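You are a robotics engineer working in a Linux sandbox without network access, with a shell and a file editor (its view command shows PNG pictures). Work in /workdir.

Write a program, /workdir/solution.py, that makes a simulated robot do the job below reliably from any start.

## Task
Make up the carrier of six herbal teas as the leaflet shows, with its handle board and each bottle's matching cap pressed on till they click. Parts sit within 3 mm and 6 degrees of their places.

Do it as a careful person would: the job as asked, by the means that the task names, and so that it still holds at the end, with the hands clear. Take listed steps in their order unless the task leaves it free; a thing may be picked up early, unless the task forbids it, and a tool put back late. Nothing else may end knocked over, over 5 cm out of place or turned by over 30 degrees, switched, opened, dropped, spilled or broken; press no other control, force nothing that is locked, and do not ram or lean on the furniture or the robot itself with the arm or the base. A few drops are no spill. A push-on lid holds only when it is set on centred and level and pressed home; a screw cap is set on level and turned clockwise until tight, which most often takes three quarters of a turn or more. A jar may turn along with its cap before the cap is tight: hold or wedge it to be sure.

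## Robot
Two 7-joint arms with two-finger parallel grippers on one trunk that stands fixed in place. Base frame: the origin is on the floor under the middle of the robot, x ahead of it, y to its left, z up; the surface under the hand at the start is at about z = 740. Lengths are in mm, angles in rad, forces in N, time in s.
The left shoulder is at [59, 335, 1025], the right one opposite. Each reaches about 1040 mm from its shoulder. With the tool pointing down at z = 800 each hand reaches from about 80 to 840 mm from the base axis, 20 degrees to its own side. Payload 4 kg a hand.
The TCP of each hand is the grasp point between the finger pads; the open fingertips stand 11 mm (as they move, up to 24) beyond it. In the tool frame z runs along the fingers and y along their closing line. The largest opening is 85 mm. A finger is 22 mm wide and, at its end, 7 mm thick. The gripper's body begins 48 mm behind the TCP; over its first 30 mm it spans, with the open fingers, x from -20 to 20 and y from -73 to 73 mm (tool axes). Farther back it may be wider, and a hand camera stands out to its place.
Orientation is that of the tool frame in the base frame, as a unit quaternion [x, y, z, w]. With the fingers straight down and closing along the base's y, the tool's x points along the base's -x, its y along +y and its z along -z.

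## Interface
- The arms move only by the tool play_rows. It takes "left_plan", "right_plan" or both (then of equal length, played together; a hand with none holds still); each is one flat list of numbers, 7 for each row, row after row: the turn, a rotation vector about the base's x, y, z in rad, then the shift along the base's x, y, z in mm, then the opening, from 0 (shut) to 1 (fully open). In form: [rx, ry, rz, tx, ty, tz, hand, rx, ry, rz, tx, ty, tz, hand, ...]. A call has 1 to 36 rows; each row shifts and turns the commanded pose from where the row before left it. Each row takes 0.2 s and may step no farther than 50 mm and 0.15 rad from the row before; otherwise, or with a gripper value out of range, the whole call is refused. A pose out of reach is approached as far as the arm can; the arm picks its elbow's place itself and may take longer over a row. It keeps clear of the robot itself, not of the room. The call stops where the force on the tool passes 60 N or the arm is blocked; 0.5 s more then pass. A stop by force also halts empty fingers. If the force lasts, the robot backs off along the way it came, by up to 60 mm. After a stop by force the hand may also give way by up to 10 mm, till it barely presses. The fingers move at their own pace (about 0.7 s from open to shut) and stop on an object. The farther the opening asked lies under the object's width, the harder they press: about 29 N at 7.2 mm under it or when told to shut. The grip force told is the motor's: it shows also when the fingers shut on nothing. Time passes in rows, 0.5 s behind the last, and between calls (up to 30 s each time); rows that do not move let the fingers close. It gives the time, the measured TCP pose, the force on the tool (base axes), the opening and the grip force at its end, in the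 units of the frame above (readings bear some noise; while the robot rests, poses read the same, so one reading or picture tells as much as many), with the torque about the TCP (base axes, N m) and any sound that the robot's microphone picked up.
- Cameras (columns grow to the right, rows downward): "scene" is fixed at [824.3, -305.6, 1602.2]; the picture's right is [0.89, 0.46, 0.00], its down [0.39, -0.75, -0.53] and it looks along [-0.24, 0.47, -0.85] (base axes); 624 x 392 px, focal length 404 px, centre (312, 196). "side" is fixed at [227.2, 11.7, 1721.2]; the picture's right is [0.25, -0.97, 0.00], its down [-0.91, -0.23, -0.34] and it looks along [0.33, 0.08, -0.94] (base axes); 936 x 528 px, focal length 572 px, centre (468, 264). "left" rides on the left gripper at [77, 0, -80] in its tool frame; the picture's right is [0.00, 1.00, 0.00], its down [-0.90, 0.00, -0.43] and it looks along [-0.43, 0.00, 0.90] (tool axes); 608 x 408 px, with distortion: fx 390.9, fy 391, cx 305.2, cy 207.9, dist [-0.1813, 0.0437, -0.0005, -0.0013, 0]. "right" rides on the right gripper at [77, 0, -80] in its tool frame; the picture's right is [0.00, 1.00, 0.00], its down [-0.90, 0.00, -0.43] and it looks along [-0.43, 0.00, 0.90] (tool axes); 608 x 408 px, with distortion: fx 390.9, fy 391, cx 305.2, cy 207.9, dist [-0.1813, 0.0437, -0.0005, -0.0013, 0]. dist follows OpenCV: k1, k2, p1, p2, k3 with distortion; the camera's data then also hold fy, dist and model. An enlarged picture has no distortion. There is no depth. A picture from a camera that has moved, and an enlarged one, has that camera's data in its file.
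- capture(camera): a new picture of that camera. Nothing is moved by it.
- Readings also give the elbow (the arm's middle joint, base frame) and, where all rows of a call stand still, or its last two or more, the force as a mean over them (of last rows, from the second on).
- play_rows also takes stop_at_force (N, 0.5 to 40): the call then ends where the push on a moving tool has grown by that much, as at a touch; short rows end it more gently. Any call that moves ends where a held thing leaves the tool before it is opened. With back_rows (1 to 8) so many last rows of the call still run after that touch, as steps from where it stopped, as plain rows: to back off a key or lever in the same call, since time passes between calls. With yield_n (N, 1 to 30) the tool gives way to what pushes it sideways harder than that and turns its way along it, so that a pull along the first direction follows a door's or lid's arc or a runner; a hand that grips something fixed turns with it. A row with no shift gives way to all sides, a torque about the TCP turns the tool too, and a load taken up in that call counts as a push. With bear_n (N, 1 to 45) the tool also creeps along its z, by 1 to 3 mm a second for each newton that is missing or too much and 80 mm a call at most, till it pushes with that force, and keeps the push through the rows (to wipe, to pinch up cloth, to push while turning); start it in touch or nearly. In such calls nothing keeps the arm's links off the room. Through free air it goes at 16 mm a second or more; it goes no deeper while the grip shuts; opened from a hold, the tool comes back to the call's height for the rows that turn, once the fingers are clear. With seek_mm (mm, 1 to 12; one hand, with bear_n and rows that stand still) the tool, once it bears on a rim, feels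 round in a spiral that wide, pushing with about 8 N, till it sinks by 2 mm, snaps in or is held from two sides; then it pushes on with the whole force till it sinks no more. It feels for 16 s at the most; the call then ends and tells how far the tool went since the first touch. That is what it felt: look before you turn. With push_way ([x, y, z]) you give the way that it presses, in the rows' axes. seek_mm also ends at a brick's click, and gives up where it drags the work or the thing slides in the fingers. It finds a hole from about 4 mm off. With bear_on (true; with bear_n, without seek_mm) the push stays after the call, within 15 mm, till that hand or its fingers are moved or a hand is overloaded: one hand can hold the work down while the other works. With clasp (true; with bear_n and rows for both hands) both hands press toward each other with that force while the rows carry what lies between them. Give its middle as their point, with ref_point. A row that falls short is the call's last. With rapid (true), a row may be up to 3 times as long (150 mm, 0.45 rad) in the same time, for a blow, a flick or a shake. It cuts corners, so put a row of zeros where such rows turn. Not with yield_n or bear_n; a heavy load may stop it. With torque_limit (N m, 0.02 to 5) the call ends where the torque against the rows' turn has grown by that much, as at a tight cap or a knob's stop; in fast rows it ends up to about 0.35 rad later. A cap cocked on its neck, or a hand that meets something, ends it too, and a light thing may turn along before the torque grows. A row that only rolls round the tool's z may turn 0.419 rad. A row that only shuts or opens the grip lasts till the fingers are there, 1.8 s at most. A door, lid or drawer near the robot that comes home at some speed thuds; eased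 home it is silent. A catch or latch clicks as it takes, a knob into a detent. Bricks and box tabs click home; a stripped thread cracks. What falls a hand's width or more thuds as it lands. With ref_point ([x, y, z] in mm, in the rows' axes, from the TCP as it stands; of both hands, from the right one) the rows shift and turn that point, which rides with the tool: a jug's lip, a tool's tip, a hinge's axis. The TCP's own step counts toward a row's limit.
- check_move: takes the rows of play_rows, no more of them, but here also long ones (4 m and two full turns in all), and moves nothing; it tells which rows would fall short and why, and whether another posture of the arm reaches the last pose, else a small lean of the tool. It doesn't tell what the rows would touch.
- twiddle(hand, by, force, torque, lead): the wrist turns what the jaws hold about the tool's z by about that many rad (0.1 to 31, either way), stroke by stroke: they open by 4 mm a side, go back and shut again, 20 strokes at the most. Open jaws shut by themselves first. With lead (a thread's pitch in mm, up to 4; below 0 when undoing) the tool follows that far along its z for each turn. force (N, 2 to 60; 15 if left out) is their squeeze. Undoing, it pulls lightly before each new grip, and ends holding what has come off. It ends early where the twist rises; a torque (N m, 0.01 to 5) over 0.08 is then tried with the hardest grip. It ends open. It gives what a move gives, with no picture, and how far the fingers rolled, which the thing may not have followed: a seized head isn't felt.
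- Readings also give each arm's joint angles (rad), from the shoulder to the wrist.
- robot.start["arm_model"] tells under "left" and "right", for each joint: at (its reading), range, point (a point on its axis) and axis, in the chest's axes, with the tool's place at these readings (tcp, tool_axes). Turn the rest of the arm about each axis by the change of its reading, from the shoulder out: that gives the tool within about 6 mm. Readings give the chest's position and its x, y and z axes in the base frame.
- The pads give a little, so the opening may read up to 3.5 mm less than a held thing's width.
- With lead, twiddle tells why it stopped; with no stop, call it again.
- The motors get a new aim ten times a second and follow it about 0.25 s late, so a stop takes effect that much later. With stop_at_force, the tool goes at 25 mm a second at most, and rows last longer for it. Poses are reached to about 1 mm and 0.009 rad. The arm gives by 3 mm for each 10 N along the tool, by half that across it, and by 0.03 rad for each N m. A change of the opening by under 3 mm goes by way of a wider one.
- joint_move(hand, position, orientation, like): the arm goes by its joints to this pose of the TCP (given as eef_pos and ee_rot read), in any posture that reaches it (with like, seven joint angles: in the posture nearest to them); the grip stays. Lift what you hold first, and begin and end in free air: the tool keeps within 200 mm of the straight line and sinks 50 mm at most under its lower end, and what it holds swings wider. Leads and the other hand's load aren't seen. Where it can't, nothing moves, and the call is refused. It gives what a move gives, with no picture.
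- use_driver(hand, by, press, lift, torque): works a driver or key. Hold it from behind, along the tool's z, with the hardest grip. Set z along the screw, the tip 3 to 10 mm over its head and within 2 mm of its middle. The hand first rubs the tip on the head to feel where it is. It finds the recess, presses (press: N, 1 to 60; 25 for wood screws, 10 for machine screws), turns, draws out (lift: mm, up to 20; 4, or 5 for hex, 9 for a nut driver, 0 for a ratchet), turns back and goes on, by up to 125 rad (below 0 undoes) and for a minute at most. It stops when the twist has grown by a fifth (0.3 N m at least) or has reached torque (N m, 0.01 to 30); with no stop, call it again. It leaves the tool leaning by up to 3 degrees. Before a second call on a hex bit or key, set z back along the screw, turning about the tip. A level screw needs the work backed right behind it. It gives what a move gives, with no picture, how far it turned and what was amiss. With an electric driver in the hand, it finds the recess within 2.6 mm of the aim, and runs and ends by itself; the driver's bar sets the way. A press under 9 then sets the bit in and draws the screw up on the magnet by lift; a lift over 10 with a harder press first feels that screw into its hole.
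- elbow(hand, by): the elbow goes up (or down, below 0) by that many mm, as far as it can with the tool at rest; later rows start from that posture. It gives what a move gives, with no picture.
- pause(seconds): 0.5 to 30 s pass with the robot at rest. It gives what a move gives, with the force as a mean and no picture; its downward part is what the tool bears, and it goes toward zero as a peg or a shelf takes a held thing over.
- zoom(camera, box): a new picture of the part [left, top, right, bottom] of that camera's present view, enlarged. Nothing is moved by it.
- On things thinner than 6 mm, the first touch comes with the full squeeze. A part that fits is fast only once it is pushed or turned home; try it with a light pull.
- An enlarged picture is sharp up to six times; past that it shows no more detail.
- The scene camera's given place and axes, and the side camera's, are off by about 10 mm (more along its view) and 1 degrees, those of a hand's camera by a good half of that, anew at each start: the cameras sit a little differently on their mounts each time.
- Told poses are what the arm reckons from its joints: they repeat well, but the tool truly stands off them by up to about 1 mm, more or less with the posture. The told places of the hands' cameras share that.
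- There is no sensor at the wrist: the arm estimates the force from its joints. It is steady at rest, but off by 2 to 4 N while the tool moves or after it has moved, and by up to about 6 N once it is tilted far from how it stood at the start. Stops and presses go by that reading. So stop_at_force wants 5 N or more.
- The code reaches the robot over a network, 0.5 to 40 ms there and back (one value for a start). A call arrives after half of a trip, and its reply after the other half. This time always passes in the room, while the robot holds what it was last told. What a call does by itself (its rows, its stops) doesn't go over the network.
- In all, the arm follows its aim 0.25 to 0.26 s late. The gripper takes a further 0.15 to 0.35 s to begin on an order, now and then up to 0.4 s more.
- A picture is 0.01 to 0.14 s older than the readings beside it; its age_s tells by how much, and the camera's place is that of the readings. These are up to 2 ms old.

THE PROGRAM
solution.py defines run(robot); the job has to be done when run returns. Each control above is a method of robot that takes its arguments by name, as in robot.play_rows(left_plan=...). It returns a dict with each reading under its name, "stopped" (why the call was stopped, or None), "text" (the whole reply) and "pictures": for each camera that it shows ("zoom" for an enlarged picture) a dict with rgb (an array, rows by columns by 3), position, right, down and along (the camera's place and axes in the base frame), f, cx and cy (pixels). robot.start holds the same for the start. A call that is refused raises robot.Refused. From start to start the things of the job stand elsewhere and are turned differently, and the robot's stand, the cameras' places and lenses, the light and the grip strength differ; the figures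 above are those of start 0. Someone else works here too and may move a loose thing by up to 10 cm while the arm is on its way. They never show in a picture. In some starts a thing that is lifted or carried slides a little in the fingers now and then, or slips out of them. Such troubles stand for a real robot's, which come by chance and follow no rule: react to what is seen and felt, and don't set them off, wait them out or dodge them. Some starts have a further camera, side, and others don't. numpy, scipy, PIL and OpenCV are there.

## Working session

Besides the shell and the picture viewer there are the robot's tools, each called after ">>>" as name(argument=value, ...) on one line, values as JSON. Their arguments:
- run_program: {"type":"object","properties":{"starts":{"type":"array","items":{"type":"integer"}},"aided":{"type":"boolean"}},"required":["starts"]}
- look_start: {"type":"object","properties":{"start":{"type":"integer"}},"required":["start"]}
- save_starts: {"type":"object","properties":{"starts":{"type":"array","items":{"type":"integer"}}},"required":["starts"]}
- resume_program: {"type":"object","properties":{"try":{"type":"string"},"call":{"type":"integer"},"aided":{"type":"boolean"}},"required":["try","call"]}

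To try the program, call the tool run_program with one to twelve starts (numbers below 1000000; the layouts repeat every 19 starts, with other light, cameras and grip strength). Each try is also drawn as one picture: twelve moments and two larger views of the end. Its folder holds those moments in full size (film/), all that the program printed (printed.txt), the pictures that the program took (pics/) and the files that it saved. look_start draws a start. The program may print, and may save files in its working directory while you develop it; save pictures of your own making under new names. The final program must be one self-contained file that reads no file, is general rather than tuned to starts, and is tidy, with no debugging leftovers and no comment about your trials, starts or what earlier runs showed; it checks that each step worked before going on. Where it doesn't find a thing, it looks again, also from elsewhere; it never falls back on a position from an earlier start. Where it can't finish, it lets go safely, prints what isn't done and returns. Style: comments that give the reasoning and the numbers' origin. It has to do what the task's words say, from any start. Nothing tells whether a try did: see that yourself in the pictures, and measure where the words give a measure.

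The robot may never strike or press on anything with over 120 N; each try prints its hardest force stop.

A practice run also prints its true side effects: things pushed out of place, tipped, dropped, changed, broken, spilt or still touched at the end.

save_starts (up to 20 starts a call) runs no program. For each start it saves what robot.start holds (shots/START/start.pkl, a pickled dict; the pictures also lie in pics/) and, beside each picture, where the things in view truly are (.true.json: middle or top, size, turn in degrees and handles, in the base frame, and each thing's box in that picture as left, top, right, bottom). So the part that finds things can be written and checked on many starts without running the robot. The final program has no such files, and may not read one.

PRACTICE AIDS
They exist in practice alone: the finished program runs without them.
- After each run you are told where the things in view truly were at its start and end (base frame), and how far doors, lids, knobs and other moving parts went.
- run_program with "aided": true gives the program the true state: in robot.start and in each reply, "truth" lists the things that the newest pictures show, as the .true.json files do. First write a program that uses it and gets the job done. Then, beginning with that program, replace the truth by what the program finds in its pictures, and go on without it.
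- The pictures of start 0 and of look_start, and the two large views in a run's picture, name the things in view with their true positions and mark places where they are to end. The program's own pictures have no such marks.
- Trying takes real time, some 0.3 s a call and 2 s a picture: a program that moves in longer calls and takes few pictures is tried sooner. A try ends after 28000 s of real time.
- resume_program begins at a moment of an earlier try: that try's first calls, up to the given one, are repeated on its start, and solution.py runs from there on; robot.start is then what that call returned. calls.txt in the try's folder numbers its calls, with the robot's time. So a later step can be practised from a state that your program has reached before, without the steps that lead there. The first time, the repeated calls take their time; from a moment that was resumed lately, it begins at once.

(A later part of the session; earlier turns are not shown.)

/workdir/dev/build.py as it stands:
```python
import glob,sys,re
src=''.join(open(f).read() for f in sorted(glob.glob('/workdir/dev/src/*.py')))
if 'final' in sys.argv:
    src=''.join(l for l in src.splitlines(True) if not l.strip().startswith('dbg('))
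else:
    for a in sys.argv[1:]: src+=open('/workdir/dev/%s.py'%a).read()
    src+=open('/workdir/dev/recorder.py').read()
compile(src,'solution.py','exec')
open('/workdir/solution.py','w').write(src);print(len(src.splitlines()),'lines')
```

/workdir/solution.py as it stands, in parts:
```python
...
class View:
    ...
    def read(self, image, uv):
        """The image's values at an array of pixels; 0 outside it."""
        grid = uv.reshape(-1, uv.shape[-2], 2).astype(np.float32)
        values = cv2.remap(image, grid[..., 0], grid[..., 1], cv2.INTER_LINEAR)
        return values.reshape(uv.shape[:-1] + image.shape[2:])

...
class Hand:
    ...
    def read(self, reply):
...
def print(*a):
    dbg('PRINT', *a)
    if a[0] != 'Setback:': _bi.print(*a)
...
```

```bash
cd /workdir && wc -l dev/src/* && ls runs | tail -20
```

```text
   117 dev/src/00_head.py
   221 dev/src/20_vision.py
   298 dev/src/30_hand.py
   255 dev/src/40_things.py
   228 dev/src/45_fallen.py
   242 dev/src/50_bench.py
   455 dev/src/60_rescue.py
   438 dev/src/70_job.py
  2254 total
028_start39
028_start45
028_start7
028_start96
029_start1
029_start102
029_start20
029_start26
029_start39
029_start45
029_start7
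029_start96
030_start1
030_start102
030_start45
030_start58
030_start64
030_start7
030_start85
030_start90
```

```bash
cd /workdir && for d in runs/030_*; do echo == $d; grep -E "Setback|stood|lowered" $d/log.txt | head -20; done
```

```text
== runs/030_start1
[38] lowered -1.2 False stopped in row 36 (left hand): the force on the to
[69] lowered -0.8 False stopped in row 3 (left hand): the force on the too
[77] stood 14.0
[80] stood 12.8
[83] stood 11.5
[86] stood 11.1
[89] stood 9.8
[115] lowered 1.6 True stopped in row 5 (left hand): the force on the too
== runs/030_start102
[36] lowered -0.9 False stopped in row 3 (left hand): the force on the too
[67] lowered -0.5 False 
[75] stood -0.1
[100] lowered 1.2 True stopped in row 6 (left hand): the force on the too
== runs/030_start45
[35] lowered -1.0 False stopped in row 36 (left hand): the force on the to
[65] lowered -0.5 False stopped in row 36 (left hand): the force on the to
[73] stood -0.3
[97] lowered 6.1 True stopped in row 36 (left hand): the force on the to
== runs/030_start58
[38] lowered -1.3 False stopped in row 3 (left hand): the force on the too
[69] lowered -0.6 False stopped in row 36 (left hand): the force on the to
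[77] stood 0.1
[100] lowered 2.1 False stopped in row 36 (left hand): the force on the to
== runs/030_start64
[36] lowered -1.1 False stopped in row 3 (left hand): the force on the too
[67] lowered -0.8 False stopped in row 3 (left hand): the force on the too
[76] stood 14.1
[79] stood 14.1
[82] stood 0.3
[96] PRINT Setback: the handle has slipped out
[135] lowered -0.0 True stopped in row 5 (left hand): the force on the too
== runs/030_start7
[37] lowered -1.0 False stopped in row 3 (left hand): the force on the too
[68] lowered -1.3 False 
[76] stood 13.8
[79] stood 14.0
[82] stood 14.1
[85] stood 13.9
[88] stood 13.6
[91] stood 13.9
[94] stood 13.9
[97] stood 13.9
[100] stood 13.8
[103] stood 13.8
[106] stood 0.1
[130] lowered -0.8 True stopped in row 5 (left hand): the force on the too
== runs/030_start85
[35] lowered -0.7 False stopped in row 36 (left hand): the force on the to
[65] lowered -1.1 False stopped in row 36 (left hand): the force on the to
[79] lowered 4.4 False stopped in row 36 (right hand): the force on the t
== runs/030_start90
[36] lowered -0.7 False stopped in row 3 (left hand): the force on the too
[67] lowered 1.6 False stopped in row 36 (left hand): the force on the to
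[81] lowered 4.9 False stopped in row 36 (right hand): the force on the t
```

```bash
cd /workdir && python dev/build.py final && cp solution.py dev/final_b.py && cp -r dev/src dev/src_031 && awk 'length>110' solution.py | wc -l && grep -n "dbg" solution.py | wc -l && wc -l solution.py && sed -n 1,420p solution.py
```

```text
2224 lines
0
0
2224 solution.py
"""Makes up the carrier of six herbal teas in the leaflet's order: two dividers,
the handle board, the yellow, red and green bottles, then their caps.

Everything is found with the hands' cameras, each first trued against its own
fingers. A part is looked at again just before it is gripped, and the carrier
just before a part goes in. Parts are lowered by touch and checked by eye; the
handle and the caps count only once their click is heard. After any setback the
worktop is surveyed anew, and a part that has fallen is stood up again.

Lengths are in mm; yaw and tilt in degrees. A pose is (place, axes as columns).
"""
import collections
import contextlib
import copy
import functools
import itertools
import operator

import cv2
import numpy as np
from numpy.linalg import norm
from scipy.spatial import cKDTree
from scipy.spatial.transform import Rotation as Rot

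UP = np.array([0.0, 0.0, 1.0])
TABLE = 740.0   # height of the worktop, as the robot's description gives it
WALL = 494.0    # y of the wall that ends the worktop at the robot's left
FIRST, SECOND = operator.itemgetter(0), operator.itemgetter(1)


class Setback(Exception):
    """A step did not go as meant; the job looks again and tries anew.
    If a part is lost, near is where to look for it first."""

    def __init__(self, what, near=None):
        super().__init__(what)
        self.near = near


# ---------------------------------------------------------------- poses

def spin(yaw):
    return Rot.from_euler('z', yaw, degrees=True).as_matrix()


def tool(yaw, tilt):
    """Tool axes: fingers down, camera on the far side, turned by yaw about the
    vertical, the wrist leaning back by tilt about the closing line."""
    return spin(yaw) @ Rot.from_euler('xy', [180, -tilt], degrees=True).as_matrix()


def turn(vector):
    return Rot.from_rotvec(vector).as_matrix()


def rotvec(axes):
    return Rot.from_matrix(axes).as_rotvec()


def heading(vector):
    return np.degrees(np.arctan2(vector[1], vector[0]))


def place(pose, points):
    """Points given in a pose's frame, in the frame that the pose is given in."""
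    return pose[0] + np.asarray(points, float) @ pose[1].T


def join(outer, inner):
    return place(outer, inner[0]), outer[1] @ inner[1]


def undo(pose):
    return -pose[0] @ pose[1], pose[1].T


def at(x, y, z, yaw=0.0):
    return np.array([x, y, z], float), spin(yaw)


def raised(pose, height):
    return pose[0] + height * UP, pose[1]


def backed(pose, length):
    """A tool's pose drawn back along its fingers."""
    return pose[0] - length * pose[1][:, 2], pose[1]


def apart(one, other):
    """The distance of two poses seen from above."""
    return norm((one[0] - other[0])[:2])


def along(way, count=9):
    """Poses spread over the straight legs of a way."""
    return [(a[0] + s * (b[0] - a[0]), turn(s * rotvec(b[1] @ a[1].T)) @ a[1])
            for a, b in zip(way, way[1:]) for s in np.linspace(0, 1, count)]


def unit(vector):
    return vector / (norm(vector) + 1e-9)


def angle(one, other):
    return np.arccos(np.clip(unit(one) @ unit(other), -1, 1))


def lattice(*spans):
    """All combinations of (limit, step) ranges; a 0 stands for no move."""
    axes = [np.arange(-s[0], s[0] + 1e-6, s[1]) if s else [0.0] for s in spans]
    return np.stack(np.meshgrid(*axes), -1).reshape(-1, len(spans))


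def sideways(limit, step, yaws=0):
    """Level moves as (shift, turn): a square of shifts, each with a range of turns in rad."""
    return lattice((limit, step), (limit, step), 0, 0, 0, yaws)


# ---------------------------------------------------------------- pictures

# Mixes of red, green and blue in which a thing's edges stand out. Those for wood and
# for the caps sum to 0, so that grey things and their shadows vanish in them.
GREY, BLUE, WOOD = (1 / 3, 1 / 3, 1 / 3), (0, 0, 1), (1, 0, -1)
TINT = {'yellow': (0.6, 0.4, -1), 'red': (1, -0.5, -0.5), 'green': (-1.4, 1.4, 0)}


def colour_cast(pictures):
    """A camera's colour of grey: most of what it sees is the grey worktop."""
    rgb = np.vstack([p['rgb'][::4, ::4].reshape(-1, 3) for p in pictures]).astype(float)
    rgb = rgb[(rgb.min(1) > 30) & (rgb.max(1) < 240) & (rgb.min(1) > 0.65 * rgb.max(1))]
    return np.median(rgb / rgb.mean(1, keepdims=True), 0)


class View:
    """A picture with its colour cast taken out, its camera's pose and its hand's."""

    def __init__(self, picture, cast, camera, hand=None):
        self.lens, self.tool = picture, hand
        self.eye, self.axes = camera
        rgb = np.minimum(picture['rgb'] / cast, 255 / cast.max()).astype(np.float32)
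        self.rgb = cv2.GaussianBlur(rgb, (0, 0), 0.7)
        self.clear = np.ones(rgb.shape[:2], np.float32)     # 0 where something known is in the way

    def pixels(self, points):
        d = (points - self.eye) @ self.axes
        x, y = (d[..., k] / np.maximum(d[..., 2], 1.0) for k in (0, 1))
        if 'dist' in self.lens:
            k1, k2, p1, p2, k3 = self.lens['dist']
            r2 = np.minimum(x * x + y * y, 2.0)
            k = 1 + r2 * (k1 + r2 * (k2 + r2 * k3))
            x, y = (x * k + 2 * p1 * x * y + p2 * (r2 + 2 * x * x),
                    y * k + p1 * (r2 + 2 * y * y) + 2 * p2 * x * y)
        f = self.lens['f']
        uv = np.stack([self.lens['cx'] + f * x, self.lens['cy'] + self.lens.get('fy', f) * y], -1)
        return np.clip(uv, -9999, 9999)

    def across(self, points, tangents):
        """Pixels of edge points, and the edges' left in the picture."""
        uv = self.pixels(points)
        ahead = self.pixels(points + 0.2 * tangents) - uv
        return uv, ahead[..., ::-1] * [1, -1] / (norm(ahead, axis=-1, keepdims=True) + 1e-9)

    def scale(self, point):
        """Pixels a mm at a point."""
        return self.lens['f'] / norm(point - self.eye)

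    def read(self, image, uv):
        """The image's values at an array of pixels; 0 outside it."""
        grid = uv.reshape(-1, uv.shape[-2], 2).astype(np.float32)
        values = cv2.remap(image, grid[..., 0], grid[..., 1], cv2.INTER_LINEAR)
        return values.reshape(uv.shape[:-1] + image.shape[2:])

    def sees(self, uv):
        return self.read(self.clear, uv) > 0.999

    def colours(self, points):
        uv = self.pixels(points)
        return self.read(self.rgb, uv)[self.sees(uv)]

    def channel(self, mix):
        """One mix of the colours, or with None all three."""
        return self.rgb if mix is None else self.rgb @ np.array(mix, np.float32)

    def without(self, hulls):
        """The view less what these convex clouds of points cover."""
        view = copy.copy(self)
        view.clear = self.clear.copy()
        for points in hulls:
            if ((points - self.eye) @ self.axes[:, 2]).min() > 5:
                corners = cv2.convexHull(self.pixels(points).round().astype(np.int32))
                cv2.fillConvexPoly(view.clear, corners, 0)
        return view


def nearest(views, point, count):
    return sorted(views, key=lambda view: norm(view.eye - point))[:count]


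def path(*corners, step=3.0):
    """Edge samples (point, tangent) along a line whose brighter side is on its left."""
    rows = []
    for a, b in zip(np.array(corners[:-1], float), np.array(corners[1:], float)):
        length = norm(b - a)
        n = max(1, int(length / step))
        rows += [np.r_[a + (b - a) * (k + 0.5) / n, (b - a) / length] for k in range(n)]
    return np.array(rows)


def ring(radius, z, sense=1):
    """A level circle's edge samples; sense 1 if it is brighter inside, -1 if outside."""
    a = np.arange(48) * 2 * np.pi / 48
    return np.c_[radius * np.cos(a), radius * np.sin(a), z + 0 * a,
                 -sense * np.sin(a), sense * np.cos(a), 0 * a]


def rings(circles):
    """Points on level circles, each given as (radius, z)."""
    return np.vstack([ring(radius, z)[:, :3] for radius, z in circles])


def fit(views, edges, mix, pose, slack, reach=2.5):
    """Moves a pose till a shape's edges lie on those of the pictures. edges(eye)
    gives those seen from there, slack is how far the pose may be off along and
    about its own axes (mm, rad), reach how far an edge is sought (mm).
    Gives the pose and the share of the edges in view that agree with it: those within
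    0.8 pixels or 0.5 mm. A shape of which under a quarter is in view counts for less."""
    images = [view.channel(mix) for view in views]
    slack, moved = np.array(slack, float), np.zeros(6)
    for span in reach * np.array([1, 1, 0.6, 0.4, 0.25, 0, 0]):
        rows, gaps, weights, agree = [], [], [], []
        for view, image in zip(views, images):
            shape = edges(place(undo(pose), view.eye))
            points = place(pose, shape[:, :3])
            uv, left = view.across(points, shape[:, 3:] @ pose[1].T)
            scale = view.scale(points.mean(0))
            wide = max(2.0, max(span, 0.6) * scale)
            s = np.arange(-np.ceil(wide) - 1, np.ceil(wide) + 1.1, 0.5)
            line, ahead = uv[:, None] + left[:, None] * s[:, None], left[:, None, ::-1] * [-1, 1]
            profile = sum(view.read(image, line + k * ahead) for k in (-1, 0, 1)) / 3
            rise = profile[:, 2:] - profile[:, :-2]
            rise = norm(rise, axis=2) / 1.5 if mix is None else rise
            a, b, c, s = rise[:, :-2], rise[:, 1:-1], rise[:, 2:], s[2:-2]
            # A picture's grain makes steps of up to 1.5 grey levels a pixel.
            peak = np.where((b >= a) & (b > c) & (b > 1.5), b, 0)
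            best = np.arange(len(b)), np.argmax(np.sqrt(peak) * np.exp(-0.7 * (s / wide) ** 2), 1)
            # A parabola through the peak and its neighbours gives the edge between samples.
            gap = s[best[1]] + 0.25 * np.clip((a - c) / np.minimum(a - 2 * b + c, -1e-6), -2, 2)[best]
            seen = view.sees(uv + 2 * left) & view.sees(uv - 2 * left)
            pull = np.stack([((view.pixels(points + 0.1 * axis) - uv) * left).sum(1) / 0.1
                             for axis in pose[1].T], 1)
            rows.append(np.c_[pull, np.cross(shape[:, :3], pull)] / wide)
            gaps.append(gap / wide)
            weights.append(seen * peak[best] / (peak[best] + 4))
            agree.append(((np.abs(gap) < max(0.8, 0.5 * scale)) & (peak[best] > 0))[seen])
        rows, gaps, weights = np.vstack(rows) * slack, np.hstack(gaps), np.hstack(weights)
        step = np.zeros(6)
        for _ in range(4):
            # Edges further off than a third of the search count less and less.
            w = weights / (0.3 + (gaps - rows @ step) ** 2 / 0.3) ** 2
            step = np.linalg.solve((rows.T * w) @ rows + np.eye(6), (rows.T * w) @ gaps - moved)
        moved += step
        pose = join(pose, ((step * slack)[:3], turn((step * slack)[3:])))
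    agree = np.hstack(agree)
    return pose, agree.sum() / max(len(agree), 0.25 * len(shape))


def nudge(view, edges, mix, pose, ways):
    """The best for a shape of a set of moves, each (shift, turn) in the pose's own axes."""
    shape = edges(place(undo(pose), view.eye))
    shape = shape[view.sees(view.pixels(place(pose, shape[:, :3])))]
    if not len(shape):
        return pose
    shape = shape[::1 + len(shape) // 90]
    places, axes = place(pose, ways[:, :3]), pose[1] @ turn(ways[:, 3:])
    points, tangents = (np.einsum('kij,nj->kni', axes, shape[:, k:k + 3]) for k in (0, 3))
    uv, left = view.across(places[:, None] + points, tangents)
    wide = max(1.5, view.scale(place(pose, shape[:, :3].mean(0))))
    image = cv2.GaussianBlur(view.channel(mix), (0, 0), wide / 2)
    rise = view.read(image, uv + wide * left) - view.read(image, uv - wide * left)
    rise = norm(rise, axis=2) if mix is None else rise
    # Past 10 grey levels an edge counts little more, so that no single gleam decides.
    best = np.argmax((rise / (np.abs(rise) + 10) * view.sees(uv)).sum(1))
    return places[best], axes[best]


def search(views, shape, mix, foot, middle, half, yaws=(0.0,), count=16):
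    """Seeks the level edges of a thing whose foot is at that height, within half
    (x, y) of a middle. All pictures are laid on the edges' plane, where only what
    lies in it coincides. Gives poses with their scores (0 to 1), the best first."""
    step = 1.5      # about what two pixels cover from the survey's height
    rim = int(norm(shape[:, :2], axis=1).max() / step) + 2
    x, y = (m + step * np.arange(-int(h / step) - rim, int(h / step) + rim + 1)
            for m, h in zip(middle[:2], np.broadcast_to(half, 2)))
    size = len(x), len(y)
    grid = np.stack([*np.meshgrid(x, y, indexing='ij'), np.full(size, foot + shape[0, 2])], -1)
    slope, seen = np.zeros((*size, 2), np.float32), np.zeros(size, np.float32)
    for view in views:
        uv = view.pixels(grid.astype(np.float32))
        laid = cv2.GaussianBlur(view.read(view.channel(mix), uv), (0, 0), 0.8)
        rise = np.stack(np.gradient(laid), -1)
        valid = cv2.erode(view.sees(uv).astype(np.uint8), np.ones((5, 5), np.uint8))
        slope += valid[..., None] * rise / (norm(rise, axis=2, keepdims=True) + 2.5)
        seen += valid
    slope /= np.maximum(seen, 1)[..., None]
    best, best_yaw = np.zeros(size), np.zeros(size)
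    for yaw in yaws:
        points, ahead = (shape[:, k:k + 3] @ spin(yaw).T for k in (0, 3))
        stamp = np.zeros((2 * rim + 1, 2 * rim + 1, 3), np.float32)
        np.add.at(stamp, tuple((points[:, :2] / step).round().astype(int).T + rim),
                  np.c_[-ahead[:, 1], ahead[:, 0], np.ones(len(shape))] / len(shape))
        score = sum(cv2.filter2D(slope[..., k], -1, stamp[..., k]) for k in (0, 1))
        score /= np.maximum(0.7, cv2.filter2D(np.minimum(seen, 1), -1, stamp[..., 2]))
        best_yaw[score > best], best = yaw, np.maximum(best, score)
    best, found = best[rim:-rim, rim:-rim].copy(), []
    while len(found) < count and best.max() > 0.25:
        i, j = np.unravel_index(np.argmax(best), best.shape)
        found.append((at(x[i + rim], y[j + rim], foot, best_yaw[i + rim, j + rim]), best[i, j]))
        cv2.circle(best, (int(j), int(i)), 16, 0, -1)       # no two parts stand within 24 mm
    return found


def colour_map(rgb):
    """Which of these colours are yellow, red, green, wood and grey. The wood's hue
    is 32 degrees, the caps' are 42, 2 and 140; a gleam pales them but keeps the hue."""
    hsv = np.zeros((0, 3))
    if len(rgb):
        hsv = cv2.cvtColor(np.asarray(rgb, np.float32)[None], cv2.COLOR_RGB2HSV)[0]
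    hue, sat = (hsv[:, 0] + 90) % 360 - 90, hsv[:, 1]
    return {'yellow': (hue > 34) & (hue < 56) & (sat > 0.35),
            'red': (np.abs(hue - 2) < 17) & (sat > 0.3),
            'green': (hue > 95) & (hue < 175) & (sat > 0.13),
            'wood': (hue > 19) & (hue < 41) & (sat > 0.15),
            'grey': sat < 0.13}


def shares(rgb):
    return {name: found.sum() / max(1, len(found)) for name, found in colour_map(rgb).items()}


# ---------------------------------------------------------------- the arms

# A hand's camera in its tool frame as the robot's description gives it: place; right, down, along.
LENS = np.array([77.0, 0.0, -80.0]), np.array([[0, 1, 0], [-0.9026, 0, -0.4305], [-0.4305, 0, 0.9026]]).T
WIDE = 85.0     # the largest opening
STILL = np.zeros(3)
# Where each hand rests, out of the other's way.
PARK = {'left': np.array([340.0, 350, 1090]), 'right': np.array([360.0, -420, 1090])}


def tip(opening):
    """How far the fingertips stand beyond the TCP, from 11 mm when open to 24
    when shut: they swing on links 57 mm long."""
    return 10.8 + np.sqrt(57.15 ** 2 - (opening / 2 - 5) ** 2) - 43.04


def pad_edges(_eye):
    """Edges of the wide-open black pads (22 x 38 mm) and of their light backing."""
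    y, z = 43.0, tip(WIDE)
    one = np.vstack([path((10.7, y + 1.5, z - 5), (10.7, y + 1.5, z - 36), step=1),
                     path((10.7, y + 6.65, z - 36), (10.7, y + 6.65, z - 14), step=1),
                     path((10.7, y + 3, z - 37.76), (10.7, y + 6, z - 37.76), step=0.5),
                     path((-6.5, y, z), (6.5, y, z), step=1),
                     path((-11.4, y, z - 36), (-11.4, y, z - 6), step=1)])
    return np.vstack([one, one * [1, -1, 1, -1, 1, -1]])


def skin(solid, step=12.0):
    """Points on a solid: (middle, half sizes, whether it is round about its z)."""
    middle, half, is_round = solid
    axes = [np.linspace(-1, 1, int(2 * h / step) + 2) for h in half]
    points = np.stack(np.meshgrid(*axes), -1).reshape(-1, 3)
    points = points[np.abs(points).max(1) > 0.999]
    if is_round:
        flat = points[:, :2]
        flat *= np.abs(flat).max(1, keepdims=True) / (norm(flat, axis=1, keepdims=True) + 1e-9)
    return np.array(middle) + points * half


def finger_hulls(opening):
    """Each pad and each link, with a little to spare, in the tool frame."""
    y, z = opening / 2, tip(opening)
    pad = [(x, b, c) for x in (-12, 12) for b, c in
           ((y - 0.5, z), (y + 8, z), (y + 14, z - 15), (y + 14, z - 40), (y - 0.5, z - 40))]
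    link = [(x, b, c) for x in (-15, 16) for b, c in
            ((y + 4, z - 38), (y + 20, z - 32), (y + 32, z - 39), (y / 2 + 58, -48),
             (y / 2 + 58, -62), (y / 2 + 4, -62))]
    return [np.array(hull) * [1, side, 1] for hull in (pad, link) for side in (1, -1)]


# Behind the fingers: the gripper's body, its neck and plug, the camera, its mount and the wrist.
BODY = [((0, 0, -68), (20, 73, 20), False), ((0, 0, -109), (38, 38, 21), True),
        ((-42, 0, -100), (13, 14, 22), False), ((82, 0, -97), (19, 14, 19), False),
        ((41, 0, -145), (41, 46, 15), False), ((0, 0, -200), (47, 47, 70), True)]


@functools.lru_cache(maxsize=32)
def hand_points(opening):
    """Points all over the hand and wrist, in the tool frame."""
    points = np.array([hull[k] + share * (hull[j] - hull[k]) for hull in finger_hulls(opening)
                       for k in range(len(hull)) for j in range(k) for share in (0, 0.33, 0.67, 1)])
    return np.vstack([np.unique(np.round(points / 1.5) * 1.5, axis=0)] + [skin(s, 18) for s in BODY])


def bent(points, axes, angles):
    """An arm's joints, each a point and an axis, after they have turned by these angles."""
    points, axes = points.copy(), axes.copy()
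    for k, by in enumerate(angles):
        twist = turn(by * axes[k]).T
        points[k:], axes[k:] = (points[k:] - points[k]) @ twist + points[k], axes[k:] @ twist
    return points, axes


class Hand:
    """One arm with its camera. Rows move the commanded pose, which the robot keeps
    from call to call and follows with a small chance error. So that pose, the aim,
    is kept here too: steering by the readings would add one such error to the next."""

    def __init__(self, robot, side):
        self.robot, self.side = robot, side
```

```bash
cd /workdir && python -m pyflakes solution.py 2>&1 | head; python -c "import ast;ast.parse(open('solution.py').read());print('ok')"
```

```text
python3.13: No module named pyflakes
ok
```

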